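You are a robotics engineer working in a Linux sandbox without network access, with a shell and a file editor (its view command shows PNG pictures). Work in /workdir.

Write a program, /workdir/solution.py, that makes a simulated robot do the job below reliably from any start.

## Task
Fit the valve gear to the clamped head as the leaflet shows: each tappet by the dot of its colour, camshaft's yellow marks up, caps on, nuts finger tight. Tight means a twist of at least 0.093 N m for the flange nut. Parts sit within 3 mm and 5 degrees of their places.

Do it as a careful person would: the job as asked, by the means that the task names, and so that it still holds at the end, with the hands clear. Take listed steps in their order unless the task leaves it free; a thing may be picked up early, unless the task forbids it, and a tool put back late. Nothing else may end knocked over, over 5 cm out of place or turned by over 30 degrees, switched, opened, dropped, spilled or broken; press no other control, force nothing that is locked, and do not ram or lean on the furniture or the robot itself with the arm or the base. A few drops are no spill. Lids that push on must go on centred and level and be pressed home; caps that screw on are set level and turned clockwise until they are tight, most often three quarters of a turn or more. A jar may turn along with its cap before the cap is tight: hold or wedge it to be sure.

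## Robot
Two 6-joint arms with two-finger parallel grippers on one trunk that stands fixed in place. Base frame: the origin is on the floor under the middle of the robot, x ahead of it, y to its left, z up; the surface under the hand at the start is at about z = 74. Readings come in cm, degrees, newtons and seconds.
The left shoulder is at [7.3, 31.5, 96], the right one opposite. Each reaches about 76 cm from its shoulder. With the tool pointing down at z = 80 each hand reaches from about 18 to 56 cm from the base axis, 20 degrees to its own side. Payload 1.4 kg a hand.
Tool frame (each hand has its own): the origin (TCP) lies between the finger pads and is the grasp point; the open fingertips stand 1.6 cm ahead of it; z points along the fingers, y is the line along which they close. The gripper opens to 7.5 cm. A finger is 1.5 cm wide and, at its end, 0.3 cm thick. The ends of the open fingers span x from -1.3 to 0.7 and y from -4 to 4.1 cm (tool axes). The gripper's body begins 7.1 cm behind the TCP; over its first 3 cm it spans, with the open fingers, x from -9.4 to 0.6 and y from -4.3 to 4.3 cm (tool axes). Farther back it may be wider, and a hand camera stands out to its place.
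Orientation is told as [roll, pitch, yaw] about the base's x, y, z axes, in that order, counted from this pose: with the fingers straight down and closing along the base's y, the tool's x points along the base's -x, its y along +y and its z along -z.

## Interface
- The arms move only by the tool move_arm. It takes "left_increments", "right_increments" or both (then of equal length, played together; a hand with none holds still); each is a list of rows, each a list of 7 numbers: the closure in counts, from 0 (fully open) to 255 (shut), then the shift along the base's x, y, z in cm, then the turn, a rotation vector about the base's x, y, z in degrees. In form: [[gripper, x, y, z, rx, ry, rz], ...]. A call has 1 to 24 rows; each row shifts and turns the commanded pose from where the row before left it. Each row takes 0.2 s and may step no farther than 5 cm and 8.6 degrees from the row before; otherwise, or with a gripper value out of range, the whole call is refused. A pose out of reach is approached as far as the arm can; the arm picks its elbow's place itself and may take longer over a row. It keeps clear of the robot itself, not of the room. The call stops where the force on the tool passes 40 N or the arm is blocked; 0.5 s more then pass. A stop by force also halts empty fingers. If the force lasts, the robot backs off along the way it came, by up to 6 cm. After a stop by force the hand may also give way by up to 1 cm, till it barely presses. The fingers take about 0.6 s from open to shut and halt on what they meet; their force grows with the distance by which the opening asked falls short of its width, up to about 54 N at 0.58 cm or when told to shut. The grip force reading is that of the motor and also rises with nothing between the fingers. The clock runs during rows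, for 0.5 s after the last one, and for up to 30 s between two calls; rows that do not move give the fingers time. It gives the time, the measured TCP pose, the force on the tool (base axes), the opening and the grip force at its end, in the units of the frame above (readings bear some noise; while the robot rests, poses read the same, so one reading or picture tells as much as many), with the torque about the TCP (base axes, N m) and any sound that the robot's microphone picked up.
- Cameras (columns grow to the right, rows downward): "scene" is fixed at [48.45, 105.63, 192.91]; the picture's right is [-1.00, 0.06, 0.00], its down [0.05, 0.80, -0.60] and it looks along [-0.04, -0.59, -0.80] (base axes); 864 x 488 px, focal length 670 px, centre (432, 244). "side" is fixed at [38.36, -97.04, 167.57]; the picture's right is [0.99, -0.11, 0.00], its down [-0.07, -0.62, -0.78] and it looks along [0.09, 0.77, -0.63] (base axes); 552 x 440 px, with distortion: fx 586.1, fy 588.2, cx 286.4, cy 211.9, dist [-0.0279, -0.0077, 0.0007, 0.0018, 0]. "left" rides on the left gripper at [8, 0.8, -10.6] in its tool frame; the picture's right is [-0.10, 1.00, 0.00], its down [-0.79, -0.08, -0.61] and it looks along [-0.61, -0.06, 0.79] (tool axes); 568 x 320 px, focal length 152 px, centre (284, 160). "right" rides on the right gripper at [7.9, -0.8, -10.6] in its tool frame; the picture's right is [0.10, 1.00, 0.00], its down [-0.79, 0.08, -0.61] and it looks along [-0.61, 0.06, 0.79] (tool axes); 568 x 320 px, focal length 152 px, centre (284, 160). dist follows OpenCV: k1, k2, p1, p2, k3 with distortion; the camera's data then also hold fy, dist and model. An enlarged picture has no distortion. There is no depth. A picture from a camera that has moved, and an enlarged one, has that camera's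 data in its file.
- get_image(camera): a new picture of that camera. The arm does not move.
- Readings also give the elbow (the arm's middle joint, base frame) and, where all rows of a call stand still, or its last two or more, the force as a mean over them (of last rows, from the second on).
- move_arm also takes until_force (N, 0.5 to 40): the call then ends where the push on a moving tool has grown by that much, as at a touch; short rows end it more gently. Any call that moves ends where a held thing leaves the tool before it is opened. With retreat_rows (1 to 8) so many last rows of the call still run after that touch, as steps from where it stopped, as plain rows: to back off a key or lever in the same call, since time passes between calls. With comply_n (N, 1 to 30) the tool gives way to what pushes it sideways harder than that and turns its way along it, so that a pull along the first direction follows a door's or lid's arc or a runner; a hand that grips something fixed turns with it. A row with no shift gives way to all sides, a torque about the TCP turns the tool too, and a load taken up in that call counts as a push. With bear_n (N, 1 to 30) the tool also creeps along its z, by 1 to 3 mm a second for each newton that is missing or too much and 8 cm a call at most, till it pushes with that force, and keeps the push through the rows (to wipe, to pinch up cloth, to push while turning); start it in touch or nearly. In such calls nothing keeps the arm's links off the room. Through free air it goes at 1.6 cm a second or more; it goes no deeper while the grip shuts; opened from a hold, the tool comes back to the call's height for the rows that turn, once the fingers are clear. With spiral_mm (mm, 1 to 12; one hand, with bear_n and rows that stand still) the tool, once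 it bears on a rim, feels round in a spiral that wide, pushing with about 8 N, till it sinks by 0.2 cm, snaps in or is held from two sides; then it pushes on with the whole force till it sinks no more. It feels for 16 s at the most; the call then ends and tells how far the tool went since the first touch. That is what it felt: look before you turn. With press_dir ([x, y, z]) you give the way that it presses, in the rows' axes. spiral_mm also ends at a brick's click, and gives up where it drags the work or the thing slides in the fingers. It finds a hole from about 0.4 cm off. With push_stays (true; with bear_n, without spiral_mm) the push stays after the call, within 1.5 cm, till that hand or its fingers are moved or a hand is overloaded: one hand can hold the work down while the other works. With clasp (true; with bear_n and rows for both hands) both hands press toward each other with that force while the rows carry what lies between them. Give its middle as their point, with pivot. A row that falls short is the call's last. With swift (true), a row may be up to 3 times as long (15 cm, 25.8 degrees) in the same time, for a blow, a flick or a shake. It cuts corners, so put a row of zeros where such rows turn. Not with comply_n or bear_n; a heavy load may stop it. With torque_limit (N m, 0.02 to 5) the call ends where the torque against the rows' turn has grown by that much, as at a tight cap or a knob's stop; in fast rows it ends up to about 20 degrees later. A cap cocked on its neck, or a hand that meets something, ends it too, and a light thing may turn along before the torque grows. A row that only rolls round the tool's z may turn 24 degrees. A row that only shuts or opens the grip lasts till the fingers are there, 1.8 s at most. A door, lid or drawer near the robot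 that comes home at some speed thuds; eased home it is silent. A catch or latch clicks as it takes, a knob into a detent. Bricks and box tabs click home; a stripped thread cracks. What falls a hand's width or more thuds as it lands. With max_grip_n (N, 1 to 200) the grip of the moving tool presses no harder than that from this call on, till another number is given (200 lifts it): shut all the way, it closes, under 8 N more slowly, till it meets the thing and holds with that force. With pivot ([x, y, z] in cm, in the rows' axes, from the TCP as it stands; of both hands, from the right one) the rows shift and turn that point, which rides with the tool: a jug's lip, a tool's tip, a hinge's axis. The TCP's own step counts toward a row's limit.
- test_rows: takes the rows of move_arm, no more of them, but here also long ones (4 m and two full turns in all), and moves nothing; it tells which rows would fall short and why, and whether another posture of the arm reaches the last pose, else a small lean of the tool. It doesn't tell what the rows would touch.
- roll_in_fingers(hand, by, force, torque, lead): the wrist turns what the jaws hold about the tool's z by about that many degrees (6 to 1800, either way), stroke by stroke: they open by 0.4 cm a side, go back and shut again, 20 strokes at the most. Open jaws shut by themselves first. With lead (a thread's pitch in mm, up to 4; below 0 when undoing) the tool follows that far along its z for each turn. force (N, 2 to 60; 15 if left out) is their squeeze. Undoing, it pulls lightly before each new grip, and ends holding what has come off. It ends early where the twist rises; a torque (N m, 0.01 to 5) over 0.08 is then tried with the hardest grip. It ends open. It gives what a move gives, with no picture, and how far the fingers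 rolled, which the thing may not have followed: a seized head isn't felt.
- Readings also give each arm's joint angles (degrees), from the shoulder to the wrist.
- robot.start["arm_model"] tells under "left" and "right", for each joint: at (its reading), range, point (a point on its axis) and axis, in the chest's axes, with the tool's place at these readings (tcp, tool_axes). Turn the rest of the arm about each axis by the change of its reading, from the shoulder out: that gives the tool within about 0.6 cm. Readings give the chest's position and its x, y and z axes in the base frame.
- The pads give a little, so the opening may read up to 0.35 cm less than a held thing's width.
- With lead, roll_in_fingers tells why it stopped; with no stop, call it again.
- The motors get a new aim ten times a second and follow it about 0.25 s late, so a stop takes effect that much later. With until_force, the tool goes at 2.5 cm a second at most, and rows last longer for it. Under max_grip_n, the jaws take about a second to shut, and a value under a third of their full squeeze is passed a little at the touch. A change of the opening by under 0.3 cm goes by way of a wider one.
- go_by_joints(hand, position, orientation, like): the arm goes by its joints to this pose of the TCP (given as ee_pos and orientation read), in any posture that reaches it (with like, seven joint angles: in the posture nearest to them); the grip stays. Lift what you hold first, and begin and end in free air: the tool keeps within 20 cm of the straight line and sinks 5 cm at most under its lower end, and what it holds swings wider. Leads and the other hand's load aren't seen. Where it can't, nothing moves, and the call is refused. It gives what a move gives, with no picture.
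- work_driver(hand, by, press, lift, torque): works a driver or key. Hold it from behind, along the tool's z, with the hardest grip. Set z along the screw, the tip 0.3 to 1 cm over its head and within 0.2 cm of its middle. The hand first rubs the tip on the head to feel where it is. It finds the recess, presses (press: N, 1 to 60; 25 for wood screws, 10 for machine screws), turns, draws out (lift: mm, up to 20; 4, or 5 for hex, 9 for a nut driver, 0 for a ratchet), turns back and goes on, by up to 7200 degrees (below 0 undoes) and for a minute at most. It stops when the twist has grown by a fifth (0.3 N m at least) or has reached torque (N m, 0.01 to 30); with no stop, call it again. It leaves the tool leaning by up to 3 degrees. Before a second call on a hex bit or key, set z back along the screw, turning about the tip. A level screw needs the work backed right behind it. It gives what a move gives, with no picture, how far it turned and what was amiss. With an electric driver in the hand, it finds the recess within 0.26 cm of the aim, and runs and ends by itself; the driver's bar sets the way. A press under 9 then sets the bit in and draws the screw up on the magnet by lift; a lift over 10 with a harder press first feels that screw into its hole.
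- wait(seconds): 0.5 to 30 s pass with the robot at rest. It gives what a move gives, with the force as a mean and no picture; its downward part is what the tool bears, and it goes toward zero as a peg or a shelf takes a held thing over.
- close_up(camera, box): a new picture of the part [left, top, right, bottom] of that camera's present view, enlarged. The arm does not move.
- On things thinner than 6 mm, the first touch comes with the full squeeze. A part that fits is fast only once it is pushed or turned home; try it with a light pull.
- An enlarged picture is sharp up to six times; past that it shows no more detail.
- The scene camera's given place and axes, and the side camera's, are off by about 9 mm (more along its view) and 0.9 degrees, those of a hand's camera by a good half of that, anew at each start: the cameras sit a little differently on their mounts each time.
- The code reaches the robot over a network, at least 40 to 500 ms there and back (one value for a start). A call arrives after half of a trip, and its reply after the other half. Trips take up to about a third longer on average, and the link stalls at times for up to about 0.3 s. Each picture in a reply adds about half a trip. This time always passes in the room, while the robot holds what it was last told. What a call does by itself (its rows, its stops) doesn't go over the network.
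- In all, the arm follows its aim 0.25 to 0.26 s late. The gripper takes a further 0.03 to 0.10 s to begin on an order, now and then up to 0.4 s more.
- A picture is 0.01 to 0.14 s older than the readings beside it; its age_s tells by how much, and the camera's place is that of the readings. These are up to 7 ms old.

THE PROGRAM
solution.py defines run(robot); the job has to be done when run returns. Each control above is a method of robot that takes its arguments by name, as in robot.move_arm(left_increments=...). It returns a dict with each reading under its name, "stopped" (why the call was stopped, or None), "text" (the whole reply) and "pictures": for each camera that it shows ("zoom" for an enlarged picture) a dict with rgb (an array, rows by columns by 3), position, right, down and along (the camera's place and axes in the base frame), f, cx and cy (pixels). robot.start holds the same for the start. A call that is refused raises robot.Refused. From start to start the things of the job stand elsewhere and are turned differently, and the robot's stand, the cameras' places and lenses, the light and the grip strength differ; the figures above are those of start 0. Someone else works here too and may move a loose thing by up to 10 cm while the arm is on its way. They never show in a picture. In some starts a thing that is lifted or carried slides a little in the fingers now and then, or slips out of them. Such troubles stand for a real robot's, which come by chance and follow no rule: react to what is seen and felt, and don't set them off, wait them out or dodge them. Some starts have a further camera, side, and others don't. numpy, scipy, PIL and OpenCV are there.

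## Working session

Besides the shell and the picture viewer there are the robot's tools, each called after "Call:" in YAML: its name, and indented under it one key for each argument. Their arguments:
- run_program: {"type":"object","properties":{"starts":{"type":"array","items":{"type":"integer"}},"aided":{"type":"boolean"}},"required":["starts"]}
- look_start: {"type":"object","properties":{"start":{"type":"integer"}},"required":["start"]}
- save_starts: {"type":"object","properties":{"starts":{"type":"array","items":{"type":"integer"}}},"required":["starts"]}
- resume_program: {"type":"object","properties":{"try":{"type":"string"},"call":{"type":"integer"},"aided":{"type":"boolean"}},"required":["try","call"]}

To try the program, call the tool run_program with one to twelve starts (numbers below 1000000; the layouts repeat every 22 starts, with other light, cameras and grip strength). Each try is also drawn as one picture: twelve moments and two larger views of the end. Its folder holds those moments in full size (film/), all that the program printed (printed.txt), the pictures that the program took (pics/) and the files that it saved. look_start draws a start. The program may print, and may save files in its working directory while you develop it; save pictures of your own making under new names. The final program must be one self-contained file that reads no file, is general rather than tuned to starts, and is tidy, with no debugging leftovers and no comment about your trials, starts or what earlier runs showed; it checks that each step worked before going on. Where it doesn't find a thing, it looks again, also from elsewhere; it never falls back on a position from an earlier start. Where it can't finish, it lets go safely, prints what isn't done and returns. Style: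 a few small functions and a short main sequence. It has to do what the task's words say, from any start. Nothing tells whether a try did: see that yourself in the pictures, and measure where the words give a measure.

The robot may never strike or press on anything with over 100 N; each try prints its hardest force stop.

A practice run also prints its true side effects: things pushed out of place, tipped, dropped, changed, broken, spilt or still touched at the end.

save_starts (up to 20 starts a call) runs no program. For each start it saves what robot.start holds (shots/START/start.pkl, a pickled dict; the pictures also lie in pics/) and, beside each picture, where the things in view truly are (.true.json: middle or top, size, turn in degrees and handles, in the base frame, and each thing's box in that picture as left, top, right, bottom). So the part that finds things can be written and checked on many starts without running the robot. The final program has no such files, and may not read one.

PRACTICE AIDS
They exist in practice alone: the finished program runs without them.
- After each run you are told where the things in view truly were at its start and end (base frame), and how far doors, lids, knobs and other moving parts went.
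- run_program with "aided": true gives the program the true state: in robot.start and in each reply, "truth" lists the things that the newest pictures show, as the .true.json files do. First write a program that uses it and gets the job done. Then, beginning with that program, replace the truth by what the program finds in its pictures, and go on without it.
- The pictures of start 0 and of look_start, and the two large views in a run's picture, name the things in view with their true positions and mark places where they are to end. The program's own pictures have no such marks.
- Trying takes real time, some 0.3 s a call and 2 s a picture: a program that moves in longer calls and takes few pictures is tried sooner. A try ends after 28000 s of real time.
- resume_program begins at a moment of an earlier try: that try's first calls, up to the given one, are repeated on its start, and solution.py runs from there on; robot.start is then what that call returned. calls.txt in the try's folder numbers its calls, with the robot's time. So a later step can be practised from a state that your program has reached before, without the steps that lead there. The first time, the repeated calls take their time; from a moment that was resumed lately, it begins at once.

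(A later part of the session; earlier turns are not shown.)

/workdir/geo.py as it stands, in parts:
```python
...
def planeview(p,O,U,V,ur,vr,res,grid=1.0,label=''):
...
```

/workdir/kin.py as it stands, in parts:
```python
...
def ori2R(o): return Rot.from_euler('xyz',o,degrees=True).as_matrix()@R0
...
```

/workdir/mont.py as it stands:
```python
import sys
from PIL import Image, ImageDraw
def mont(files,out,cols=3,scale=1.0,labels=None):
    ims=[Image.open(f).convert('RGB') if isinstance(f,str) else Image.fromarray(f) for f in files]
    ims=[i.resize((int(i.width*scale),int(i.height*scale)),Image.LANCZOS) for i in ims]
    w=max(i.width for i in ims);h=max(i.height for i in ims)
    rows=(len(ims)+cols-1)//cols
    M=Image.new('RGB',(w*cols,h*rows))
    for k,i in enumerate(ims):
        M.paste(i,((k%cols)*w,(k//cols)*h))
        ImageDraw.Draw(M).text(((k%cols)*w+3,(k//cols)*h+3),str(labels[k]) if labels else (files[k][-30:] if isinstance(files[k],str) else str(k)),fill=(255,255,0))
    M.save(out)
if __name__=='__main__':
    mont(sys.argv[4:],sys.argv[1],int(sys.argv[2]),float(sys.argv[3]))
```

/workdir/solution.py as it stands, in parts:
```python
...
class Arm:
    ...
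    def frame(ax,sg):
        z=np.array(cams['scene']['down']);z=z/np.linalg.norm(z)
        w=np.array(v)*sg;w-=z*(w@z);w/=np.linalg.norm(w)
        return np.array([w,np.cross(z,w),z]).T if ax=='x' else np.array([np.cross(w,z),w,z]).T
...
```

Call:
run_program:
  starts: [12]
  aided: true

```text
start 12: the program ran to its end; ended at 22 s after 28 calls; force stops 0; side effects: none; picture: runs/007_start12/film.png
truly, at the start (base frame, cm): camshaft middle [31.5, -0.7, 77.9], turned -90.0 degrees; silver tappet middle [40.9, 23.7, 75.3], turned 100.0 degrees; black tappet middle [27.2, 31.5, 75.3], turned 160.0 degrees; black tappet middle [45.9, 33.0, 75.3], turned 148.0 degrees; silver tappet middle [35.1, 37.5, 75.3], turned -135.0 degrees; silver tappet middle [48.2, 46.7, 75.3], turned -39.0 degrees; black tappet middle [33.6, 28.3, 75.3], turned -177.0 degrees; black tappet middle [52.7, 36.4, 75.3], turned 60.0 degrees; silver tappet middle [68.4, 32.6, 75.3], turned 33.0 degrees; camshaft cap middle [64.9, -23.0, 75.0], turned 138.0 degrees; camshaft cap middle [58.5, -36.5, 75.0], turned 124.0 degrees; camshaft cap middle [49.1, -39.1, 75.0], turned 2.0 degrees; flange nut middle [47.9, -25.6, 74.7], turned -115.0 degrees; flange nut middle [38.4, -24.2, 74.7], turned -78.0 degrees; flange nut middle [32.9, -38.0, 74.7], turned -95.0 degrees; flange nut middle [52.3, -25.6, 74.7], turned -17.0 degrees
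truly, at the end (base frame, cm): camshaft middle [31.5, -0.7, 77.9], turned -90.0 degrees; silver tappet middle [40.9, 23.7, 75.3], turned 100.0 degrees; black tappet middle [27.2, 31.5, 75.3], turned 160.0 degrees; black tappet middle [45.9, 33.0, 75.3], turned 148.0 degrees; silver tappet middle [35.1, 37.5, 75.3], turned -135.0 degrees; silver tappet middle [48.2, 46.7, 75.3], turned -39.0 degrees; black tappet middle [33.6, 28.3, 75.3], turned -177.0 degrees; black tappet middle [52.7, 36.4, 75.3], turned 60.0 degrees; silver tappet middle [68.4, 32.6, 75.3], turned 33.0 degrees; camshaft cap middle [64.9, -23.0, 75.0], turned 138.0 degrees; camshaft cap middle [58.5, -36.5, 75.0], turned 124.0 degrees; camshaft cap middle [49.1, -39.1, 75.0], turned 2.0 degrees; flange nut middle [47.9, -25.6, 74.7], turned -115.0 degrees; flange nut middle [38.4, -24.2, 74.7], turned -78.0 degrees; flange nut middle [32.9, -38.0, 74.7], turned -95.0 degrees; flange nut middle [52.3, -25.6, 74.7], turned -17.0 degrees
y 1 [ -5.66490785  19.36545794 110.83494653  37.60424082 -40.02219207
 -18.57828012]
x 1 [-13.39512789   8.98208615 117.36574932  35.40365041 -37.98684675
  61.81919397]
x -1 [  -1.59908969   13.90034023  125.75692206   31.55084938  -40.76331095
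 -103.32844904]
```

```bash
cd /workdir; python3 -c "
from geo import *
from kin import *
from mont import mont
D=pickle.load(open('runs/007_start12/D.pkl','rb'))
print([d['tag'] for d in D])
ims=[]
for i,d in enumerate(D):
    if d['tag'] not in('grip','tip'):continue
    r=d['read'];R=ori2R(r['right_orientation']);p=np.array(r['right_ee_pos'])
    ax=0 if abs(R[:,1]@d['pic']['along'])>.7 else 1
    if d['tag']=='grip' and (ax==1 or r['right_opening']>5): ims.append(planeview(d['pic'],p,R[:,ax],-R[:,2],(-13,13),(-3,23),0.042,2))
    if d['tag']=='tip' and r['right_opening']<5: ims.append(planeview(d['pic'],p,R[:,ax],-R[:,2],(-5,5),(-3,7),0.016,1))
mont(ims[:6],'tmp/m1.png',3)
"
```

```text
['grip', 'tip', 'grip', 'tip', 'grip', 'tip', 'grip', 'tip', 'grip', 'tip', 'grip', 'tip', 'camshaft cap', 'camshaft cap', 'camshaft cap', 'flange nut', 'flange nut', 'flange nut', 'flange nut']
```

View /workdir/tmp/m1.png

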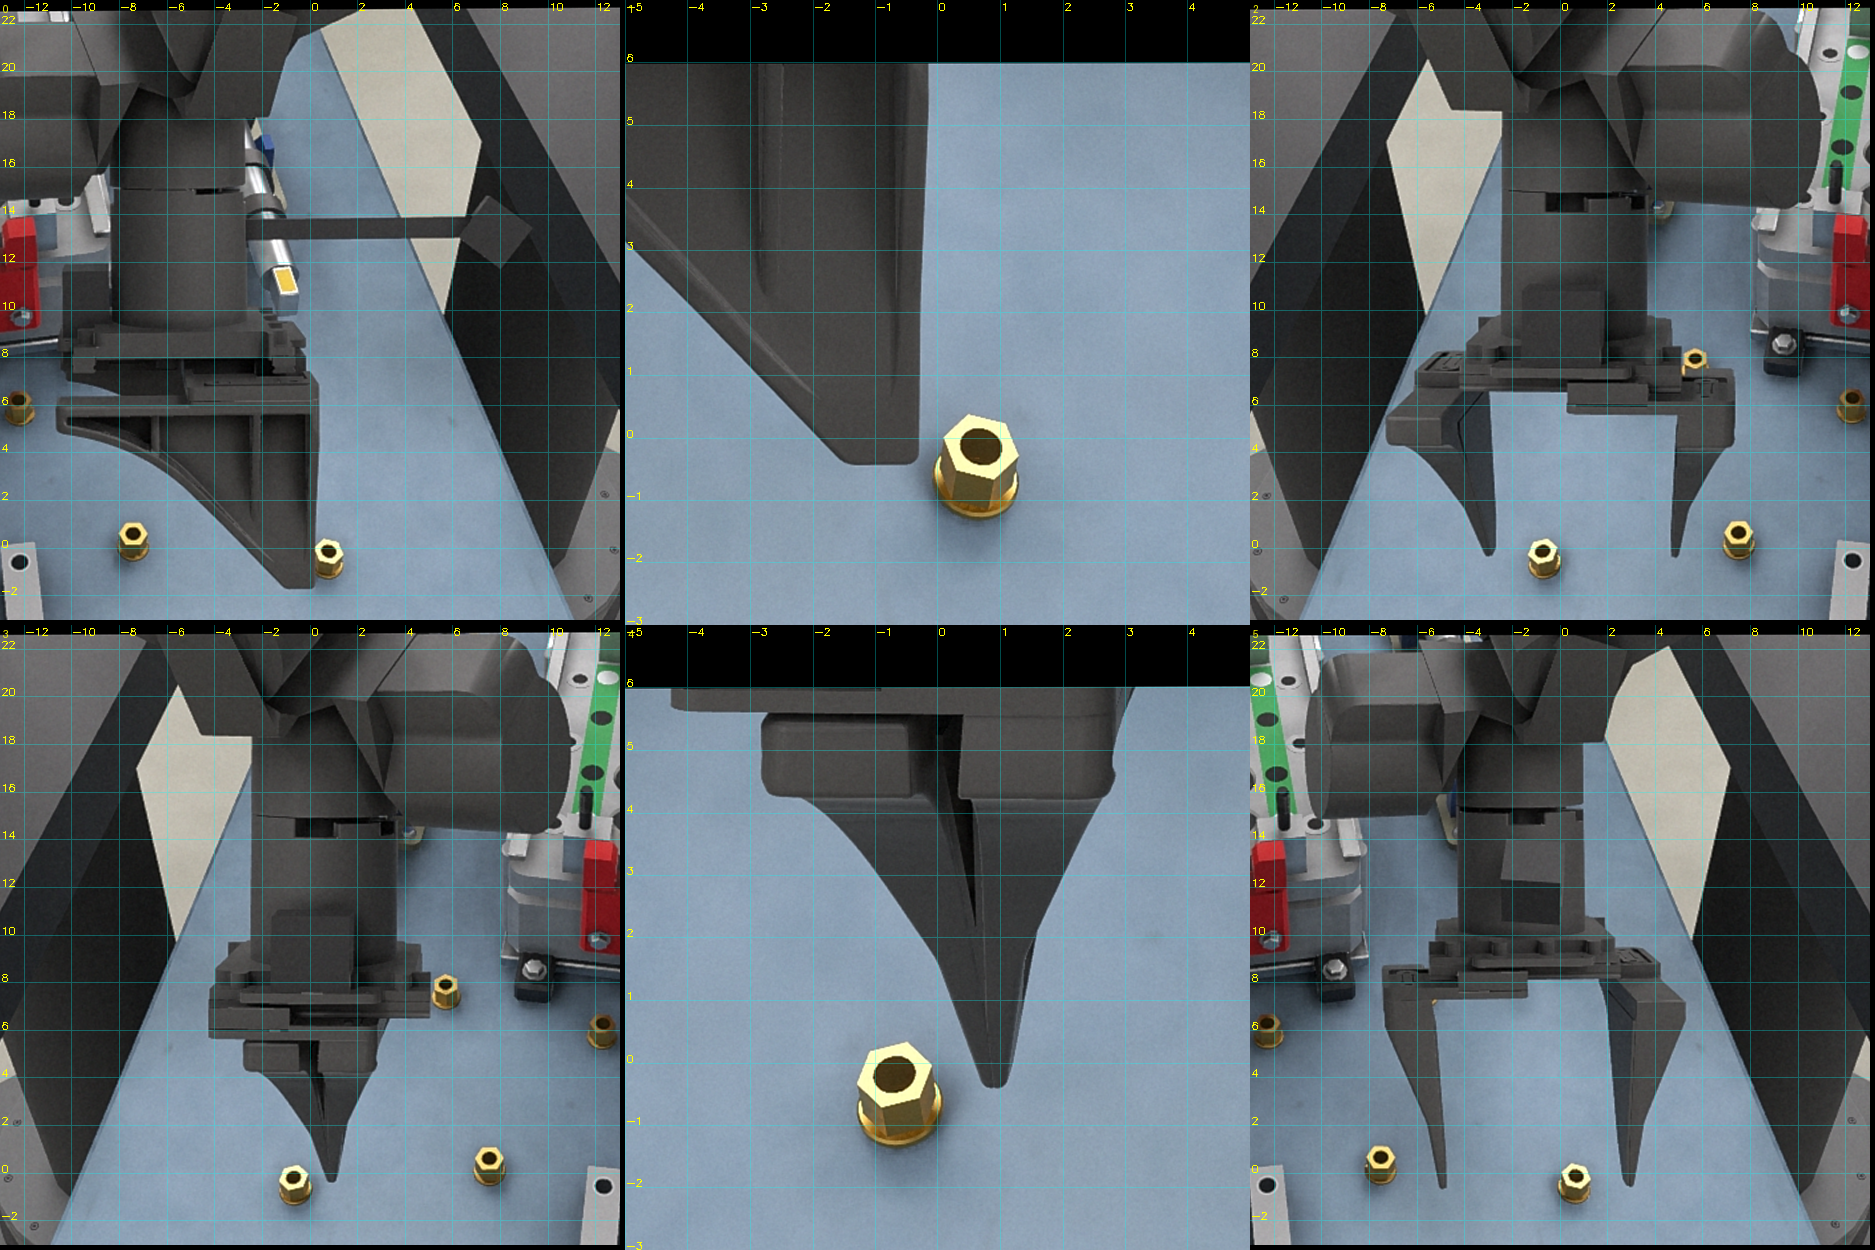

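```bash
cd /workdir; mkdir -p src; cat > src/a_geo.py <<'E'
"""Fits tappets, camshaft, caps and nuts to the clamped cylinder head.

Lengths are in cm and angles in degrees. The world frame is the head's own: its origin lies on the
bench under the head's middle, y runs along the bores away from the red fork, and z points up.
Every picture is placed in that frame by the dots and bolt holes on the head's deck.
"""
import itertools

import cv2
import numpy as np
from scipy.optimize import least_squares
from scipy.spatial.transform import Rotation

# ---------------------------------------------------------------- dimensions

BENCH_IN_BASE = 74.0
DECK = 8.1
BORES = np.array([-16.0, -11.9, -6.7, -2.6, 2.6, 6.7, 11.9, 16.0])
DOTS = np.array([(-3.0, y, DECK) for y in BORES])
BOLT_HOLES = np.array([(x, y, DECK) for x in (-4.8, 4.8) for y in (-16.6, -9.3, -3, 3, 9.3, 16.6)])
PEDESTALS = (0.0, -19.5, 19.5)
BEARING = DECK + 2.9
STUD_X, STUD_TOP = 2.6, DECK + 5.85
X, Y, Z = np.eye(3)


# ---------------------------------------------------------------- poses

def unit(v):
    return v / np.linalg.norm(v, axis=-1, keepdims=True)


def turn(vector):
    """The rotation matrix of a rotation vector."""
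    return cv2.Rodrigues(np.radians(np.asarray(vector, float)))[0]


def turn_of(matrix):
    return Rotation.from_matrix(matrix[:3, :3]).as_rotvec(degrees=True)


def pose(position=(0, 0, 0), rotation=np.eye(3)):
    result = np.eye(4)
    result[:3, :3], result[:3, 3] = rotation, position
    return result


def inverse(frame):
    return pose(-frame[:3, :3].T @ frame[:3, 3], frame[:3, :3].T)


def carry(frame, points):
    return np.asarray(points, float) @ frame[:3, :3].T + frame[:3, 3]


def shifted(frame, shift):
    return pose(frame[:3, 3] + shift, frame[:3, :3])


def nudged(frame, step):
    """The frame shifted by step[:3] and turned about its origin by step[3:], in its own axes."""
    return frame @ pose(step[:3], turn(step[3:]))


def gap(a, b):
    """Distance and angle between two frames."""
    return np.linalg.norm(a[:3, 3] - b[:3, 3]), np.linalg.norm(turn_of(a[:3, :3] @ b[:3, :3].T))


def between(a, b, share):
    rotation = turn(share * turn_of(b[:3, :3] @ a[:3, :3].T)) @ a[:3, :3]
    return pose(a[:3, 3] + share * (b[:3, 3] - a[:3, 3]), rotation)


# ---------------------------------------------------------------- pictures

class View:
    """A picture with its camera: `told` is the camera's frame as given, `frame` its place in the world."""

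    def __init__(self, picture):
        self.rgb = picture["rgb"].astype(np.float32)
        self.f, self.centre = picture["f"], np.array([picture["cx"], picture["cy"]])
        self.size = np.array(self.rgb.shape[1::-1])
        u, _, v = np.linalg.svd(np.array([picture[axis] for axis in ("right", "down", "along")]).T)
        self.told = pose(picture["position"], u @ v)
        self.frame = self.told

    @property
    def eye(self):
        return self.frame[:3, 3]

    def project(self, points, frame=None):
        local = carry(inverse(self.frame if frame is None else frame), points)
        return self.centre + self.f * local[..., :2] / np.maximum(local[..., 2:], 1e-3)

    def rays(self, pixels):
        flat = (np.asarray(pixels, float) - self.centre) / self.f
        return np.concatenate([flat, np.ones_like(flat[..., :1])], -1) @ self.frame[:3, :3].T

    def at_height(self, pixels, height):
        rays = self.rays(pixels)
        return self.eye + rays * (height - self.eye[2]) / np.minimum(rays[..., 2:], -1e-3)

    def holds(self, pixels, border=2):
        return ((pixels > border) & (pixels < self.size - border)).all(-1)

    def colours(self, pixels, image=None):
        """The colours at a two-dimensional array of pixel places; black outside the picture."""
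        places = np.clip(pixels - 0.5, -9, 9999).astype(np.float32)
        return cv2.remap(self.rgb if image is None else image, places, None, cv2.INTER_LINEAR)

    def plan(self, xs, ys, height):
        """The picture as it lies on a level plane, rows along x and columns along y."""
        grid = np.stack([*np.meshgrid(xs, ys, indexing="ij"), np.full((len(xs), len(ys)), height)], -1)
        return self.colours(self.project(grid))


def greenness(rgb):
    return (rgb[..., 1] - (rgb[..., 0] + rgb[..., 2]) / 2) / (rgb.sum(-1) / 3 + 25)


def peak(scores):
    """The place of a score map's highest value, to a fraction of a cell, and that value."""
    at = np.array(np.unravel_index(scores.argmax(), scores.shape))
    if (at == 0).any() or (at == np.array(scores.shape) - 1).any():
        return at.astype(float), 0.0
    top = scores[tuple(at)]
    before, after = (np.array([scores[tuple(at + way * step)] for step in np.eye(2, dtype=int)]) for way in (-1, 1))
    return at + 0.5 * (before - after) / np.minimum(before + after - 2 * top, -1e-9), top


# ---------------------------------------------------------------- placing a camera by the head

def disc_scores(view, cell, margin):
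    """How much each spot of the deck looks like a bolt hole and like a dot, and the spots' x and y."""
    xs, ys = np.arange(-6 - margin, 6 + margin, cell), np.arange(-18 - margin, 18 + margin, cell)
    deck = view.plan(xs, ys, DECK)
    maps = []
    for image, radius, half, least in ((np.log(deck.max(-1) + 20), 0.5, 0.75, 0.06), (greenness(deck), 0.7, 0.8, 0.04)):
        n = int(round(half / cell))
        distance = np.hypot(*np.mgrid[-n:n + 1, -n:n + 1]) * cell
        disc = np.clip((distance - radius) / 0.12, -0.5, 0.5).astype(np.float32)
        disc = (disc - disc.mean()) / disc.std() / disc.size
        box = (2 * n + 1,) * 2
        spread = np.sqrt(np.maximum(cv2.blur(image ** 2, box) - cv2.blur(image, box) ** 2, least ** 2))
        maps.append(cv2.filter2D(image, -1, disc) / spread)
    return maps, xs, ys


def deck_marks(view, reach, least):
    """The deck's discs found within reach of where the view expects them: their places and their pixels."""
    cell = 0.05 if reach < 0.5 else 0.1
    maps, xs, ys = disc_scores(view, cell, reach + 0.3)
    n = int(round(reach / cell))
    places, pixels = [], []
    for scores, discs in zip(maps, (BOLT_HOLES, DOTS)):
        for disc in discs:
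            i, j = np.abs(xs - disc[0]).argmin() - n, np.abs(ys - disc[1]).argmin() - n
            at, score = peak(scores[i:i + 2 * n + 1, j:j + 2 * n + 1])
            pixel = view.project([xs[i] + at[0] * cell, ys[j] + at[1] * cell, DECK])
            if score > least and view.holds(pixel, 4):
                places.append(disc)
                pixels.append(pixel)
    return np.reshape(places, (-1, 3)), np.reshape(pixels, (-1, 2))


def slide_onto_deck(view, reach):
    """Shifts and swivels the view's camera to where the deck's discs match best."""
    cell = 0.1
    maps, xs, ys = disc_scores(view, cell, reach + 3)
    maps = [cv2.GaussianBlur(cv2.dilate(np.maximum(m - 0.5, 0), np.ones((7, 7))), (0, 0), 2) for m in maps]
    n, best = int(reach / cell), (-1,)
    for yaw in np.arange(-8, 8.1, 1.0):
        total = 0
        for scores, discs in zip(maps, (BOLT_HOLES, DOTS)):
            for x, y, _ in discs @ turn(yaw * Z).T:
                i, j = int(round((x - xs[0]) / cell)), int(round((y - ys[0]) / cell))
                total = total + scores[i - n:i + n + 1, j - n:j + n + 1]
        at = np.array(np.unravel_index(total.argmax(), total.shape))
        best = max(best, (total.max(), yaw, *((at - n) * cell)))
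    view.frame = inverse(pose([best[2], best[3], 0], turn(best[1] * Z))) @ view.frame


def place_view(view, doubt):
    """Corrects the view's frame by the deck; doubt is how far off the deck may seem. Returns the marks used."""
    guess = view.frame
    if doubt > 1:
        slide_onto_deck(view, doubt)
    spread = np.array([doubt] * 3 + [2 * doubt] * 3)
    for reach, least, noise in ((0.9, 0.65, 0.15), (0.6, 0.7, 0.06), (0.3, 0.8, 0.02), (0.2, 0.8, 0.012))[doubt <= 1:]:
        places, pixels = deck_marks(view, reach, least)
        if len(places) < 4:
            break
        scale = np.linalg.norm(places - view.eye, axis=1, keepdims=True) / view.f

        def misses(step):
            off = (view.project(places, nudged(guess, step)) - pixels) * scale / noise
            return np.r_[off.ravel(), step / spread]

        step = inverse(guess) @ view.frame
        fit = least_squares(misses, np.r_[step[:3, 3], turn_of(step)], loss="cauchy", f_scale=2)
        view.frame = nudged(guess, fit.x)
        good = np.linalg.norm(fit.fun[:-6].reshape(-1, 2), axis=1) < 5
    else:
        if good.sum() >= 5 and np.ptp(places[good, 0]) > 1:
            return places[good], pixels[good]
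    view.frame = guess
    return None
E
cat > src/b_kin.py <<'E'


# ---------------------------------------------------------------- the arms' geometry

DOWN = np.diag([-1.0, 1.0, -1.0])
SHOULDERS = {"left": np.array([6.0, 30.0, 96.0]), "right": np.array([6.0, -30.0, 96.0])}
UPPER_ARM, FOREARM, ELBOW_BEND, WRIST, HAND, CRANK = 26.4, 25.22, 13.77, 7.4, 16.63, 4.4


def joints_for(side, tools):
    """Joint angles for tool frames in the base frame, and how far the wrist is from the shoulder."""
    along, across = tools[..., :3, 2], tools[..., :3, 0]
    wrist = tools[..., :3, 3] - HAND * along - CRANK * across - SHOULDERS[side]
    swing = np.arctan2(wrist[..., 1], wrist[..., 0])
    out = np.stack([np.cos(swing), np.sin(swing), 0 * swing], -1)
    aside = np.cross(Z, out)
    pitch = np.arctan2((along * out).sum(-1), along[..., 2]) % (2 * np.pi)
    r = (wrist * out).sum(-1) - WRIST * np.sin(pitch) - 2
    h = wrist[..., 2] - WRIST * np.cos(pitch)
    span = np.hypot(r, h)
    bend = np.arccos(np.clip((span ** 2 - UPPER_ARM ** 2 - FOREARM ** 2) / (2 * UPPER_ARM * FOREARM), -1, 1))
    lift = np.arctan2(r, h) - np.arctan2(FOREARM * np.sin(bend), UPPER_ARM + FOREARM * np.cos(bend))
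    elbow = bend + np.radians(ELBOW_BEND)
    unrolled = np.cross(aside, np.sin(pitch)[..., None] * out + np.cos(pitch)[..., None] * Z)
    roll = np.arctan2((across * np.cross(along, unrolled)).sum(-1), (across * unrolled).sum(-1))
    lean = np.arcsin(np.clip((along * aside).sum(-1), -1, 1))
    return np.degrees(np.stack([swing, lift, elbow, pitch - lift - elbow, lean, roll], -1)), span


def links(side, joints):
    """The frames of the six joints and of the tool, in the base frame."""
    steps = ((SHOULDERS[side], Z, 0), (2 * X, Y, 0), (UPPER_ARM * Z, Y, -ELBOW_BEND), (FOREARM * Z, Y, ELBOW_BEND),
             (WRIST * Z, -X, 0), (0 * Z, Z, 0))
    frames = [np.eye(4)]
    for (offset, axis, zero), angle in zip(steps, joints):
        frames.append(frames[-1] @ pose(offset, turn(axis * (angle + zero))))
    return frames[1:] + [frames[-1] @ pose([CRANK, 0, HAND])]
E
cat > dev.py <<'E'
import glob
def load(*parts):
    src=''.join(open(f).read() for f in sorted(glob.glob('/workdir/src/*.py')) if not parts or f.split('/')[-1][0] in parts)
    open('/workdir/tmp/lib.py','w').write(src)
    return src
E
python3 -c "
import dev;dev.load()
from tmp.lib import *
from kin import ori2R
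T=pose([20.24,51.97,101.94],ori2R([10,-20,30]))
q,s=joints_for('left',T);print(q,s);print(gap(links('left',q)[-1],T))
import pickle,time
D=pickle.load(open('runs/006_start9/D.pkl','rb'))
for d in D:
    if d['tag'][:4]!='head': continue
    v=View(d['pic']);v.frame=pose([-43.5,0,-74])@v.told;g=v.frame
    t=time.time();m=place_view(v,4)
    print(d['cam'],d['tag'],None if m is None else (len(m[0]),(v.eye-g[:3,3]).round(2),turn_of(v.frame@inverse(g)).round(2)),round(time.time()-t,2))
" | cut -c1-150 | sed 's/array//g'
```

```text
[ 52.42845384 -13.26878566 107.93375761  63.13810739   1.83403801
  21.02063685] 35.16138954499716
(np.float64(7.105427357601002e-15), np.float64(2.8238126757223608e-14))
right head_full (13, ([-1.58,  0.45, -0.24]), ([ 1.07, -4.08, -0.4 ])) 0.12
right head (12, ([-1.6 ,  0.45, -0.24]), ([ 1.06, -4.13, -0.4 ])) 0.11
right head (10, ([-1.61,  0.43, -0.27]), ([ 1.1 , -4.14, -0.4 ])) 0.12
right head (14, ([-1.62,  0.45, -0.23]), ([ 1.06, -4.15, -0.4 ])) 0.11
right head_full (13, ([-1.62,  0.37, -0.28]), ([ 1.16, -4.07, -0.46])) 0.12
right head (12, ([-1.64,  0.39, -0.25]), ([ 1.1 , -4.09, -0.47])) 0.11
right head (10, ([-1.63,  0.37, -0.29]), ([ 1.17, -4.08, -0.47])) 0.12
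right head (14, ([-1.66,  0.39, -0.27]), ([ 1.13, -4.14, -0.47])) 0.12
right head_full (14, ([-1.67,  0.39, -0.3 ]), ([ 1.27, -4.1 , -0.47])) 0.11
right head (12, ([-1.69,  0.43, -0.27]), ([ 1.19, -4.06, -0.46])) 0.11
right head (10, ([-1.68,  0.41, -0.29]), ([ 1.24, -4.04, -0.45])) 0.11
right head (14, ([-1.69,  0.42, -0.29]), ([ 1.21, -4.07, -0.45])) 0.12
right head_full (13, ([-1.55,  0.6 , -0.16]), ([ 1.43, -3.98, -0.39])) 0.11
right head (13, ([-1.57,  0.6 , -0.19]), ([ 1.46, -4.07, -0.41])) 0.12
right head (11, ([-1.54,  0.57, -0.2 ]), ([ 1.5 , -4.03, -0.37])) 0.11
right head (18, ([-1.56,  0.58, -0.17]), ([ 1.48, -4.02, -0.4 ])) 0.11
right head_full None 0.12
right head (8, ([-1.37, -0.03, -0.14]), ([ 0.12, -4.29, -0.25])) 0.12
right head (8, ([-1.44, -0.05, -0.08]), ([ 0.06, -4.32, -0.31])) 0.13
right head (7, ([-1.41, -0.03, -0.11]), ([ 0.08, -4.32, -0.29])) 0.12
right head_full None 0.08
right head (6, ([-1.08, -0.39,  0.53]), ([ 0.11, -4.03, -0.25])) 0.11
right head (5, ([-1.13, -0.42,  0.54]), ([ 0.11, -4.11, -0.28])) 0.11
right head (6, ([-1.07, -0.4 ,  0.58]), ([ 0.07, -4.02, -0.24])) 0.11
right head_full None 0.04
right head None 0.03
right head None 0.03
right head None 0.04
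left head_full (14, ([0.8 , 0.48, 1.13]), ([ 0.53,  3.05, -2.87])) 0.12
left head (10, ([0.79, 0.47, 1.17]), ([ 0.58,  3.07, -2.85])) 0.12
left head (12, ([0.77, 0.45, 1.17]), ([ 0.62,  3.01, -2.85])) 0.11
left head (17, ([0.8 , 0.46, 1.17]), ([ 0.59,  3.08, -2.86])) 0.11
left head_full (14, ([0.74, 0.51, 1.04]), ([ 0.78,  2.86, -2.86])) 0.12
left head (10, ([0.72, 0.52, 1.06]), ([ 0.8 ,  2.84, -2.85])) 0.11
left head (10, ([0.73, 0.5 , 1.07]), ([ 0.82,  2.83, -2.85])) 0.11
left head (14, ([0.74, 0.52, 1.07]), ([ 0.81,  2.87, -2.85])) 0.11
left head_full (14, ([0.73, 0.51, 1.  ]), ([ 0.84,  2.88, -2.9 ])) 0.11
left head (10, ([0.7 , 0.49, 1.03]), ([ 0.9 ,  2.82, -2.88])) 0.12
left head (10, ([0.7 , 0.46, 1.04]), ([ 0.97,  2.82, -2.88])) 0.13
left head (14, ([0.7 , 0.49, 1.03]), ([ 0.9 ,  2.82, -2.88])) 0.13
left head_full (12, ([0.97, 0.55, 1.18]), ([ 1.1 ,  3.31, -2.86])) 0.12
left head (10, ([0.86, 0.53, 1.17]), ([ 1.14,  3.11, -2.83])) 0.11
left head (10, ([0.87, 0.52, 1.18]), ([ 1.16,  3.14, -2.83])) 0.11
left head (16, ([0.87, 0.53, 1.15]), ([ 1.12,  3.13, -2.84])) 0.11
left head_full None 0.11
left head (6, ([1.04, 0.  , 1.18]), ([-0.55,  3.07, -3.2 ])) 0.11
left head (6, ([0.99, 0.01, 1.17]), ([-0.57,  3.07, -3.14])) 0.11
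left head (6, ([1.02, 0.  , 1.15]), ([-0.6 ,  3.1 , -3.15])) 0.11
left head_full None 0.03
left head None 0.03
left head None 0.03
left head None 0.03
left head_full None 0.03
left head (8, ([0.49, 0.69, 1.05]), ([ 2.06,  3.26, -3.05])) 0.11
left head (7, ([0.48, 0.69, 1.07]), ([ 2.05,  3.29, -3.03])) 0.11
left head (11, ([0.51, 0.68, 1.05]), ([ 2.04,  3.29, -3.05])) 0.11
```

```bash
cd /workdir; cat > exp_cal.py <<'E'
import sys,pickle,time; sys.path.insert(0,'/workdir')
from tmp.lib import *
def ori2R(o): return Rotation.from_euler('xyz',o,degrees=True).as_matrix()@DOWN
LO=np.array([-100,-40,25,-82,-70,-110]);HI=np.array([100,110,165,84,70,110])
def ok(side,T):
    q,s=joints_for(side,T);return s<51.2 and (q>LO).all() and (q<HI).all()
class A:
    def __init__(s,robot,side):
        s.r=robot;s.side=side;s.last=robot.start;s.g=0;s.cmd=s.read()
    def read(s): return pose(s.last[s.side+'_ee_pos'],ori2R(s.last[s.side+'_orientation']))
    def go(s,T,hold=0,g=None):
        if g is not None:s.g=g
        qa,qb=joints_for(s.side,s.cmd)[0],joints_for(s.side,T)[0]
        d,a=gap(s.cmd,T);n=int(max(1,np.ceil(d/3.5),np.ceil(a/6)))
        while True:
            Ts=[links(s.side,qa+(qb-qa)*k/n)[-1] for k in range(n+1)]
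            if all(gap(a,b)[0]<4.9 and gap(a,b)[1]<8.4 for a,b in zip(Ts,Ts[1:])):break
            n+=1
        rows=[[s.g,*(b[:3,3]-a[:3,3]),*turn_of(b@inverse(a))] for a,b in zip(Ts,Ts[1:])]+[[s.g,0,0,0,0,0,0]]*hold
        for i in range(0,len(rows),24):
            s.last=s.r.move_arm(**{s.side+'_increments':[[float(x) for x in r] for r in rows[i:i+24]]})
            if s.last['stopped']: print('STOP',s.last['stopped'])
        s.cmd=T
        if gap(s.read(),T)[0]>1.0: print('resync',gap(s.read(),T));s.cmd=s.read()
def run(robot):
    rng=np.random.default_rng(0)
    cs=[t for t in robot.start['truth'] if t['name']=='camshaft'][0]['centre']
    H=np.array([cs[0]+17,cs[1]+.7,74]);D=[];Fi=[]
    arms={s:A(robot,s) for s in('left','right')}
    for s,a in arms.items():
        a.go(pose(a.cmd[:3,3]*[1,1,0]+[0,0,101],DOWN))
        a.go(pose([24,52 if s=='left' else -52,100],DOWN))
    for s,a in arms.items():
        sg=1 if s=='left' else -1
        a.go(pose([40,H[1]+sg*42,88],DOWN) if ok(s,pose([40,H[1]+sg*42,88],DOWN)) else pose([35,sg*45,88],DOWN))
        for g in (0,60,120,180,230,255):
            a.go(a.cmd,3,g)
            Fi.append((s,a.last[s+'_opening'],robot.close_up(camera=s,box=[213,120,355,200])['pictures']['zoom']))
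        a.go(shifted(a.cmd,[0,0,10]),0,0)
        n=0
        while n<36:
            P=H+[rng.uniform(-16,3),sg*rng.uniform(-12,30),rng.uniform(18,26)]
            R=turn(Z*rng.uniform(-100,100))@turn(Y*-rng.uniform(-5,30))@DOWN
            T=pose(P,R)
            if not ok(s,T):continue
            cam=carry(T,[8,0,-10.6]);al=R@[-.61,0,.79];dn=R@[-.79,0,-.61];rt=R[:,1]
            tgt=H+[-2,sg*np.clip(sg*(P-H)[1]*.5,-8,8),8];d=tgt-cam
            uv=np.array([d@rt,d@dn])/(d@al)
            if d@al<0 or abs(uv[0])>1 or not -.8<uv[1]<0.0:continue
            qa,qb=joints_for(s,a.cmd)[0],joints_for(s,T)[0]
            if min(links(s,qa+(qb-qa)*k/10)[-1][2,3] for k in range(11))<91.5:continue
            a.go(T,2);n+=1
            c=uv*151.8+[284,160];x0=np.clip(c[0]-142,0,284);y0=np.clip(c[1]-80,0,160)
            p=robot.close_up(camera=s,box=[float(x0),float(y0),float(x0+284),float(y0+160)])['pictures']['zoom']
            v=View(p);v.frame=pose(-H)@v.told
            m=place_view(v,4)
            if m is not None: D.append(dict(side=s,told=v.told,frame=pose(H)@v.frame,read=a.read(),cmd=T,marks=m,force=a.last[s+'_force'],q0=qa,f=v.f,centre=v.centre))
        a.go(pose([24,52*sg,100],DOWN))
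    pickle.dump((H,D,Fi),open('D.pkl','wb'));print(len(D))
E
cp exp_cal.py solution.py
```

```text
(no output)
```

Call:
run_program:
  starts: [9,12,6]
  aided: true

```text
start 9: the program ran to its end; ended at 368 s after 182 calls; force stops 0; side effects: none; picture: runs/008_start9/film.png
truly, at the start (base frame, cm): camshaft middle [26.5, -0.7, 77.9], turned -90.0 degrees; silver tappet middle [32.2, 21.1, 75.3], turned 8.0 degrees; black tappet middle [26.1, 43.0, 75.3], turned -89.0 degrees; black tappet middle [40.4, 29.9, 75.3], turned 174.0 degrees; silver tappet middle [37.1, 35.5, 75.3], turned 13.0 degrees; silver tappet middle [45.8, 38.9, 75.3], turned -103.0 degrees; black tappet middle [28.9, 29.2, 75.3], turned -115.0 degrees; black tappet middle [43.3, 46.2, 75.3], turned -38.0 degrees; silver tappet middle [53.6, 37.2, 75.3], turned 123.0 degrees; camshaft cap middle [56.8, -28.5, 75.0], turned -52.0 degrees; camshaft cap middle [60.0, -35.6, 75.0], turned -103.0 degrees; camshaft cap middle [51.1, -50.3, 75.0], turned 68.0 degrees; flange nut middle [44.1, -33.9, 74.7], turned -158.0 degrees; flange nut middle [49.7, -29.9, 74.7], turned 163.0 degrees; flange nut middle [21.8, -35.6, 74.7], turned -85.0 degrees; flange nut middle [28.1, -28.6, 74.7], turned 43.0 degrees
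truly, at the end (base frame, cm): camshaft middle [26.5, -0.7, 77.9], turned -90.0 degrees; silver tappet middle [32.2, 21.1, 75.3], turned 8.0 degrees; black tappet middle [26.1, 43.0, 75.3], turned -89.0 degrees; black tappet middle [40.4, 29.9, 75.3], turned 174.0 degrees; silver tappet middle [37.1, 35.5, 75.3], turned 13.0 degrees; silver tappet middle [45.8, 38.9, 75.3], turned -103.0 degrees; black tappet middle [28.9, 29.2, 75.3], turned -115.0 degrees; black tappet middle [43.3, 46.2, 75.3], turned -38.0 degrees; silver tappet middle [53.6, 37.2, 75.3], turned 123.0 degrees; camshaft cap middle [56.8, -28.5, 75.0], turned -52.0 degrees; camshaft cap middle [60.0, -35.6, 75.0], turned -103.0 degrees; camshaft cap middle [51.1, -50.3, 75.0], turned 68.0 degrees; flange nut middle [44.1, -33.9, 74.7], turned -158.0 degrees; flange nut middle [49.7, -29.9, 74.7], turned 163.0 degrees; flange nut middle [21.8, -35.6, 74.7], turned -85.0 degrees; flange nut middle [28.1, -28.6, 74.7], turned 43.0 degrees
67

start 12: the program ran to its end; ended at 304 s after 180 calls; force stops 0; side effects: none; picture: runs/008_start12/film.png
truly, at the start (base frame, cm): camshaft middle [31.5, -0.7, 77.9], turned -90.0 degrees; silver tappet middle [40.9, 23.7, 75.3], turned 100.0 degrees; black tappet middle [27.2, 31.5, 75.3], turned 160.0 degrees; black tappet middle [45.9, 33.0, 75.3], turned 148.0 degrees; silver tappet middle [35.1, 37.5, 75.3], turned -135.0 degrees; silver tappet middle [48.2, 46.7, 75.3], turned -39.0 degrees; black tappet middle [33.6, 28.3, 75.3], turned -177.0 degrees; black tappet middle [52.7, 36.4, 75.3], turned 60.0 degrees; silver tappet middle [68.4, 32.6, 75.3], turned 33.0 degrees; camshaft cap middle [64.9, -23.0, 75.0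], turned 138.0 degrees; camshaft cap middle [58.5, -36.5, 75.0], turned 124.0 degrees; camshaft cap middle [49.1, -39.1, 75.0], turned 2.0 degrees; flange nut middle [47.9, -25.6, 74.7], turned -115.0 degrees; flange nut middle [38.4, -24.2, 74.7], turned -78.0 degrees; flange nut middle [32.9, -38.0, 74.7], turned -95.0 degrees; flange nut middle [52.3, -25.6, 74.7], turned -17.0 degrees
truly, at the end (base frame, cm): camshaft middle [31.5, -0.7, 77.9], turned -90.0 degrees; silver tappet middle [40.9, 23.7, 75.3], turned 100.0 degrees; black tappet middle [27.2, 31.5, 75.3], turned 160.0 degrees; black tappet middle [45.9, 33.0, 75.3], turned 148.0 degrees; silver tappet middle [35.1, 37.5, 75.3], turned -135.0 degrees; silver tappet middle [48.2, 46.7, 75.3], turned -39.0 degrees; black tappet middle [33.6, 28.3, 75.3], turned -177.0 degrees; black tappet middle [52.7, 36.4, 75.3], turned 60.0 degrees; silver tappet middle [68.4, 32.6, 75.3], turned 33.0 degrees; camshaft cap middle [64.9, -23.0, 75.0], turned 138.0 degrees; camshaft cap middle [58.5, -36.5, 75.0], turned 124.0 degrees; camshaft cap middle [49.1, -39.1, 75.0], turned 2.0 degrees; flange nut middle [47.9, -25.6, 74.7], turned -115.0 degrees; flange nut middle [38.4, -24.2, 74.7], turned -78.0 degrees; flange nut middle [32.9, -38.0, 74.7], turned -95.0 degrees; flange nut middle [52.3, -25.6, 74.7], turned -17.0 degrees
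69

start 6: the program ran to its end; ended at 293 s after 178 calls; force stops 0; side effects: none; picture: runs/008_start6/film.png
truly, at the start (base frame, cm): camshaft middle [36.5, -0.7, 77.9], turned -90.0 degrees; silver tappet middle [39.5, 25.9, 75.3], turned 163.0 degrees; black tappet middle [39.2, 42.1, 75.3], turned 112.0 degrees; black tappet middle [60.0, 26.4, 75.3], turned 111.0 degrees; silver tappet middle [55.3, 35.8, 75.3], turned 41.0 degrees; silver tappet middle [49.6, 45.0, 75.3], turned 152.0 degrees; black tappet middle [48.9, 33.9, 75.3], turned 24.0 degrees; black tappet middle [61.1, 46.1, 75.3], turned 143.0 degrees; silver tappet middle [66.1, 37.0, 75.3], turned 25.0 degrees; camshaft cap middle [63.7, -26.1, 75.0], turned -24.0 degrees; camshaft cap middle [66.1, -36.2, 75.0], turned 113.0 degrees; camshaft cap middle [55.7, -41.8, 75.0], turned 110.0 degrees; flange nut middle [31.5, -16.3, 74.7], turned -84.0 degrees; flange nut middle [37.9, -28.7, 74.7], turned -96.0 degrees; flange nut middle [41.1, -36.4, 74.7], turned -22.0 degrees; flange nut middle [58.7, -34.4, 74.7], turned 11.0 degrees
truly, at the end (base frame, cm): camshaft middle [36.5, -0.7, 77.9], turned -90.0 degrees; silver tappet middle [39.5, 25.9, 75.3], turned 163.0 degrees; black tappet middle [39.2, 42.1, 75.3], turned 112.0 degrees; black tappet middle [60.0, 26.4, 75.3], turned 111.0 degrees; silver tappet middle [55.3, 35.8, 75.3], turned 41.0 degrees; silver tappet middle [49.6, 45.0, 75.3], turned 152.0 degrees; black tappet middle [48.9, 33.9, 75.3], turned 24.0 degrees; black tappet middle [61.1, 46.1, 75.3], turned 143.0 degrees; silver tappet middle [66.1, 37.0, 75.3], turned 25.0 degrees; camshaft cap middle [63.7, -26.1, 75.0], turned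 -24.0 degrees; camshaft cap middle [66.1, -36.2, 75.0], turned 113.0 degrees; camshaft cap middle [55.7, -41.8, 75.0], turned 110.0 degrees; flange nut middle [31.5, -16.3, 74.7], turned -84.0 degrees; flange nut middle [37.9, -28.7, 74.7], turned -96.0 degrees; flange nut middle [41.1, -36.4, 74.7], turned -22.0 degrees; flange nut middle [58.7, -34.4, 74.7], turned 11.0 degrees
66
```

```bash
cd /workdir; ls runs
```

```text
003_start14
004_start11
005_start11
006_start9
007_start12
008_start12
008_start6
008_start9
```

```bash
cd /workdir; cat > fitarm.py <<'E'
from tmp.lib import *
import pickle,sys
np.set_printoptions(precision=2,suppress=True,linewidth=200)
def grav(side,q):
    L=links(side,q);pts=[(1.5,(L[1][:3,3]+L[2][:3,3])/2,1),(1.0,(L[2][:3,3]+L[3][:3,3])/2,2),(.5,L[3][:3,3]*.5+L[4][:3,3]*.5,3),(.9,carry(L[5],[0,0,7]),5)]
    ax=[Z,Y,Y,Y,-X,Z]
    return np.array([sum(m*np.cross(p-L[j][:3,3],-Z*.098)@(L[j][:3,:3]@ax[j]) for m,p,k in pts if k>=j) for j in range(6)])
for st in (9,12,6):
  H,D,Fi=pickle.load(open(f'runs/008_start{st}/D.pkl','rb'))
  for side in('left','right'):
    d=[e for e in D if e['side']==side and len(e['marks'][0])>=8]
    M=inverse(d[0]['read'])@d[0]['told']
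    Ms=[inverse(e['read'])@e['told'] for e in d]
    M=pose(np.mean([m[:3,3] for m in Ms],0),Rotation.from_matrix([m[:3,:3] for m in Ms]).mean().as_matrix())
    Q=[joints_for(side,e['told']@inverse(M))[0] for e in d];G=[grav(side,q) for q in Q];S=[np.sign(q-e['q0']) for q,e in zip(Q,d)]
    print(st,side,len(d),M[:3,3],turn_of(M))
    def res(x,use):
        b,dq,m,c,bl,gn=(x[6*i:6*i+6]*(k in use) for i,k in enumerate('bqmgls'))
        r=[]
        for e,q,g,s in zip(d,Q,G,S):
            T=pose(b[:3]+SHOULDERS[side],turn(b[3:]))@pose(-SHOULDERS[side])@links(side,q+dq+c*g+bl*s+gn*(q-[0,30,80,70,0,0])/50)[-1]
            T=nudged(T,m);E=e['frame']@inverse(M)
            r.append(np.r_[(T[:3,3]-E[:3,3]),turn_of(T@inverse(E))*.2])
        return np.r_[np.ravel(r),x*np.r_[[.05]*6,[.01]*6,[.03]*6,[.02]*18]]
    for use in('','qm','bqm','bqmg','bqmgl','bqmgls'):
        s=least_squares(res,np.zeros(36),args=(use,),max_nfev=6);r=s.fun[:-36].reshape(-1,6)
        print('  ',use.ljust(7),np.sqrt((r**2).mean(0))*[10,10,10,5,5,5])
        if use in('bqmgls',): print('     ',*s.x.reshape(6,6),sep=' ')
E
python3 fitarm.py
```

```text
9 left 33 [  7.98   0.79 -10.64] [-28.47 -31.42  91.77]
           [1.97 6.41 4.04 2.38 2.75 2.97]
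   qm      [1.3  3.15 2.05 0.53 0.34 0.16]
   bqm     [0.59 0.67 0.52 0.09 0.14 0.13]
   bqmg    [0.58 0.55 0.22 0.06 0.11 0.14]
   bqmgl   [0.25 0.27 0.2  0.05 0.09 0.04]
   bqmgls  [0.22 0.26 0.21 0.05 0.09 0.04]
      [ 1.36 -0.1  -0.37  0.13 -0.86 -0.  ] [-0.    1.11 -1.69  3.82 -0.81  2.77] [-0.12 -0.29 -0.7   0.   -0.07  0.33] [ 0.   -0.03  0.25  0.33 -0.02  0.  ] [-0.13 -0.02  0.01 -0.02 -0.05 -0.02] [-0.11  0.41 -0.09  0.01 -0.72 -0.  ]
9 right 31 [  7.9   -0.83 -10.67] [-30.58 -27.78  81.08]
           [ 9.71 10.44  6.3   1.94  3.72  0.36]
   qm      [1.51 2.58 1.92 0.37 0.44 0.13]
   bqm     [0.48 0.5  0.32 0.09 0.08 0.12]
   bqmg    [0.46 0.49 0.16 0.05 0.06 0.11]
   bqmgl   [0.24 0.26 0.16 0.03 0.05 0.04]
   bqmgls  [0.23 0.26 0.15 0.04 0.04 0.04]
      [-1.72 -0.    0.15 -0.   -0.57  0.01] [ 0.19  0.29 -0.13 -3.88 -0.34  0.5 ] [ 0.57 -0.01 -0.45 -0.18 -0.26  0.06] [ 0.    0.02  0.03  0.18 -0.11 -0.  ] [-0.1  -0.01 -0.01 -0.01 -0.05 -0.02] [-0.01  0.05 -0.12 -0.25 -0.58  0.  ]
12 left 32 [  7.75   0.78 -10.38] [-28.53 -31.38  91.74]
           [11.38  9.1   8.86  1.18  1.27  1.35]
   qm      [0.61 0.84 1.02 0.25 0.26 0.18]
   bqm     [0.63 0.72 0.36 0.09 0.13 0.14]
   bqmg    [0.62 0.66 0.2  0.04 0.14 0.15]
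   bqmgl   [0.44 0.32 0.21 0.06 0.1  0.07]
   bqmgls  [0.41 0.33 0.2  0.06 0.11 0.07]
      [ 0.05  0.26 -0.01  0.1  -1.1   0.02] [ 0.58  1.83 -1.97  0.37 -2.56  1.27] [ 0.85 -0.62 -1.27 -0.05  0.14  0.19] [ 0.   -0.08  0.38 -0.17  0.5  -0.  ] [-0.13 -0.    0.01 -0.02 -0.03  0.01] [ 0.02  0.49 -0.21 -0.18 -0.27 -0.01]
12 right 34 [  7.99  -0.8  -10.68] [-30.61 -27.77  81.05]
           [4.75 4.53 4.49 1.02 0.34 1.06]
   qm      [0.83 1.36 0.84 0.24 0.16 0.14]
   bqm     [0.53 0.77 0.43 0.08 0.13 0.14]
   bqmg    [0.52 0.72 0.3  0.06 0.07 0.14]
   bqmgl   [0.29 0.21 0.29 0.04 0.06 0.04]
   bqmgls  [0.26 0.23 0.29 0.04 0.05 0.04]
      [ 0.43  0.09  0.   -0.08 -0.85 -0.  ] [-0.08  0.19  0.2   0.61  0.14 -1.01] [ 0.29  0.6  -0.65  0.06 -0.49 -0.16] [-0.    0.05  0.03  0.27 -0.11  0.  ] [-0.13 -0.01 -0.    0.   -0.04 -0.02] [-0.   -0.2  -0.14 -0.2  -0.66  0.01]
6 left 31 [  7.95   0.81 -10.63] [-28.4  -31.39  91.71]
           [2.67 4.26 3.33 2.63 1.77 0.17]
   qm      [0.92 2.39 1.29 0.33 0.2  0.13]
   bqm     [0.51 0.82 0.35 0.08 0.13 0.11]
   bqmg    [0.53 0.77 0.21 0.03 0.08 0.12]
   bqmgl   [0.27 0.3  0.19 0.05 0.07 0.06]
   bqmgls  [0.25 0.3  0.18 0.04 0.07 0.06]
      [ 0.95 -0.04 -0.05  0.03 -0.75 -0.03] [-0.63  1.36 -1.1   2.35  1.58 -0.25] [ 0.24 -0.27 -0.05  0.29  0.12 -0.01] [-0.   -0.06  0.22  0.4   0.06 -0.  ] [-0.13 -0.01  0.01 -0.   -0.09 -0.01] [-0.07  0.36 -0.06  0.21 -0.32 -0.02]
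6 right 35 [  7.96  -0.84 -10.68] [-30.51 -27.72  81.05]
           [6.04 5.46 2.12 1.7  2.02 1.46]
   qm      [1.2  1.51 1.86 0.52 0.56 0.13]
   bqm     [0.47 0.68 0.33 0.12 0.13 0.12]
   bqmg    [0.49 0.63 0.17 0.07 0.1  0.12]
   bqmgl   [0.35 0.42 0.18 0.09 0.08 0.07]
   bqmgls  [0.32 0.42 0.2  0.09 0.08 0.07]
      [-1.   -0.29  0.34  0.   -1.35 -0.  ] [-0.1   1.41  0.19 -3.29  0.82  1.5 ] [ 0.56  0.02 -0.19  0.01  0.08  0.16] [ 0.   -0.02  0.1   0.19 -0.19 -0.  ] [-0.09 -0.01 -0.   -0.   -0.05 -0.01] [-0.02  0.17 -0.16 -0.01 -0.68 -0.01]
```

```bash
cd /workdir; python3 -c "
import pickle
from mont import mont
ims=[];L=[]
for st in (9,12):
  H,D,Fi=pickle.load(open(f'runs/008_start{st}/D.pkl','rb'))
  for i in (0,3,5,6,9,11): ims.append(Fi[i][2]['rgb']);L.append(Fi[i][:2])
mont(ims,'tmp/m1.png',3,1.0,L)
"
```

```text
(no output)
```

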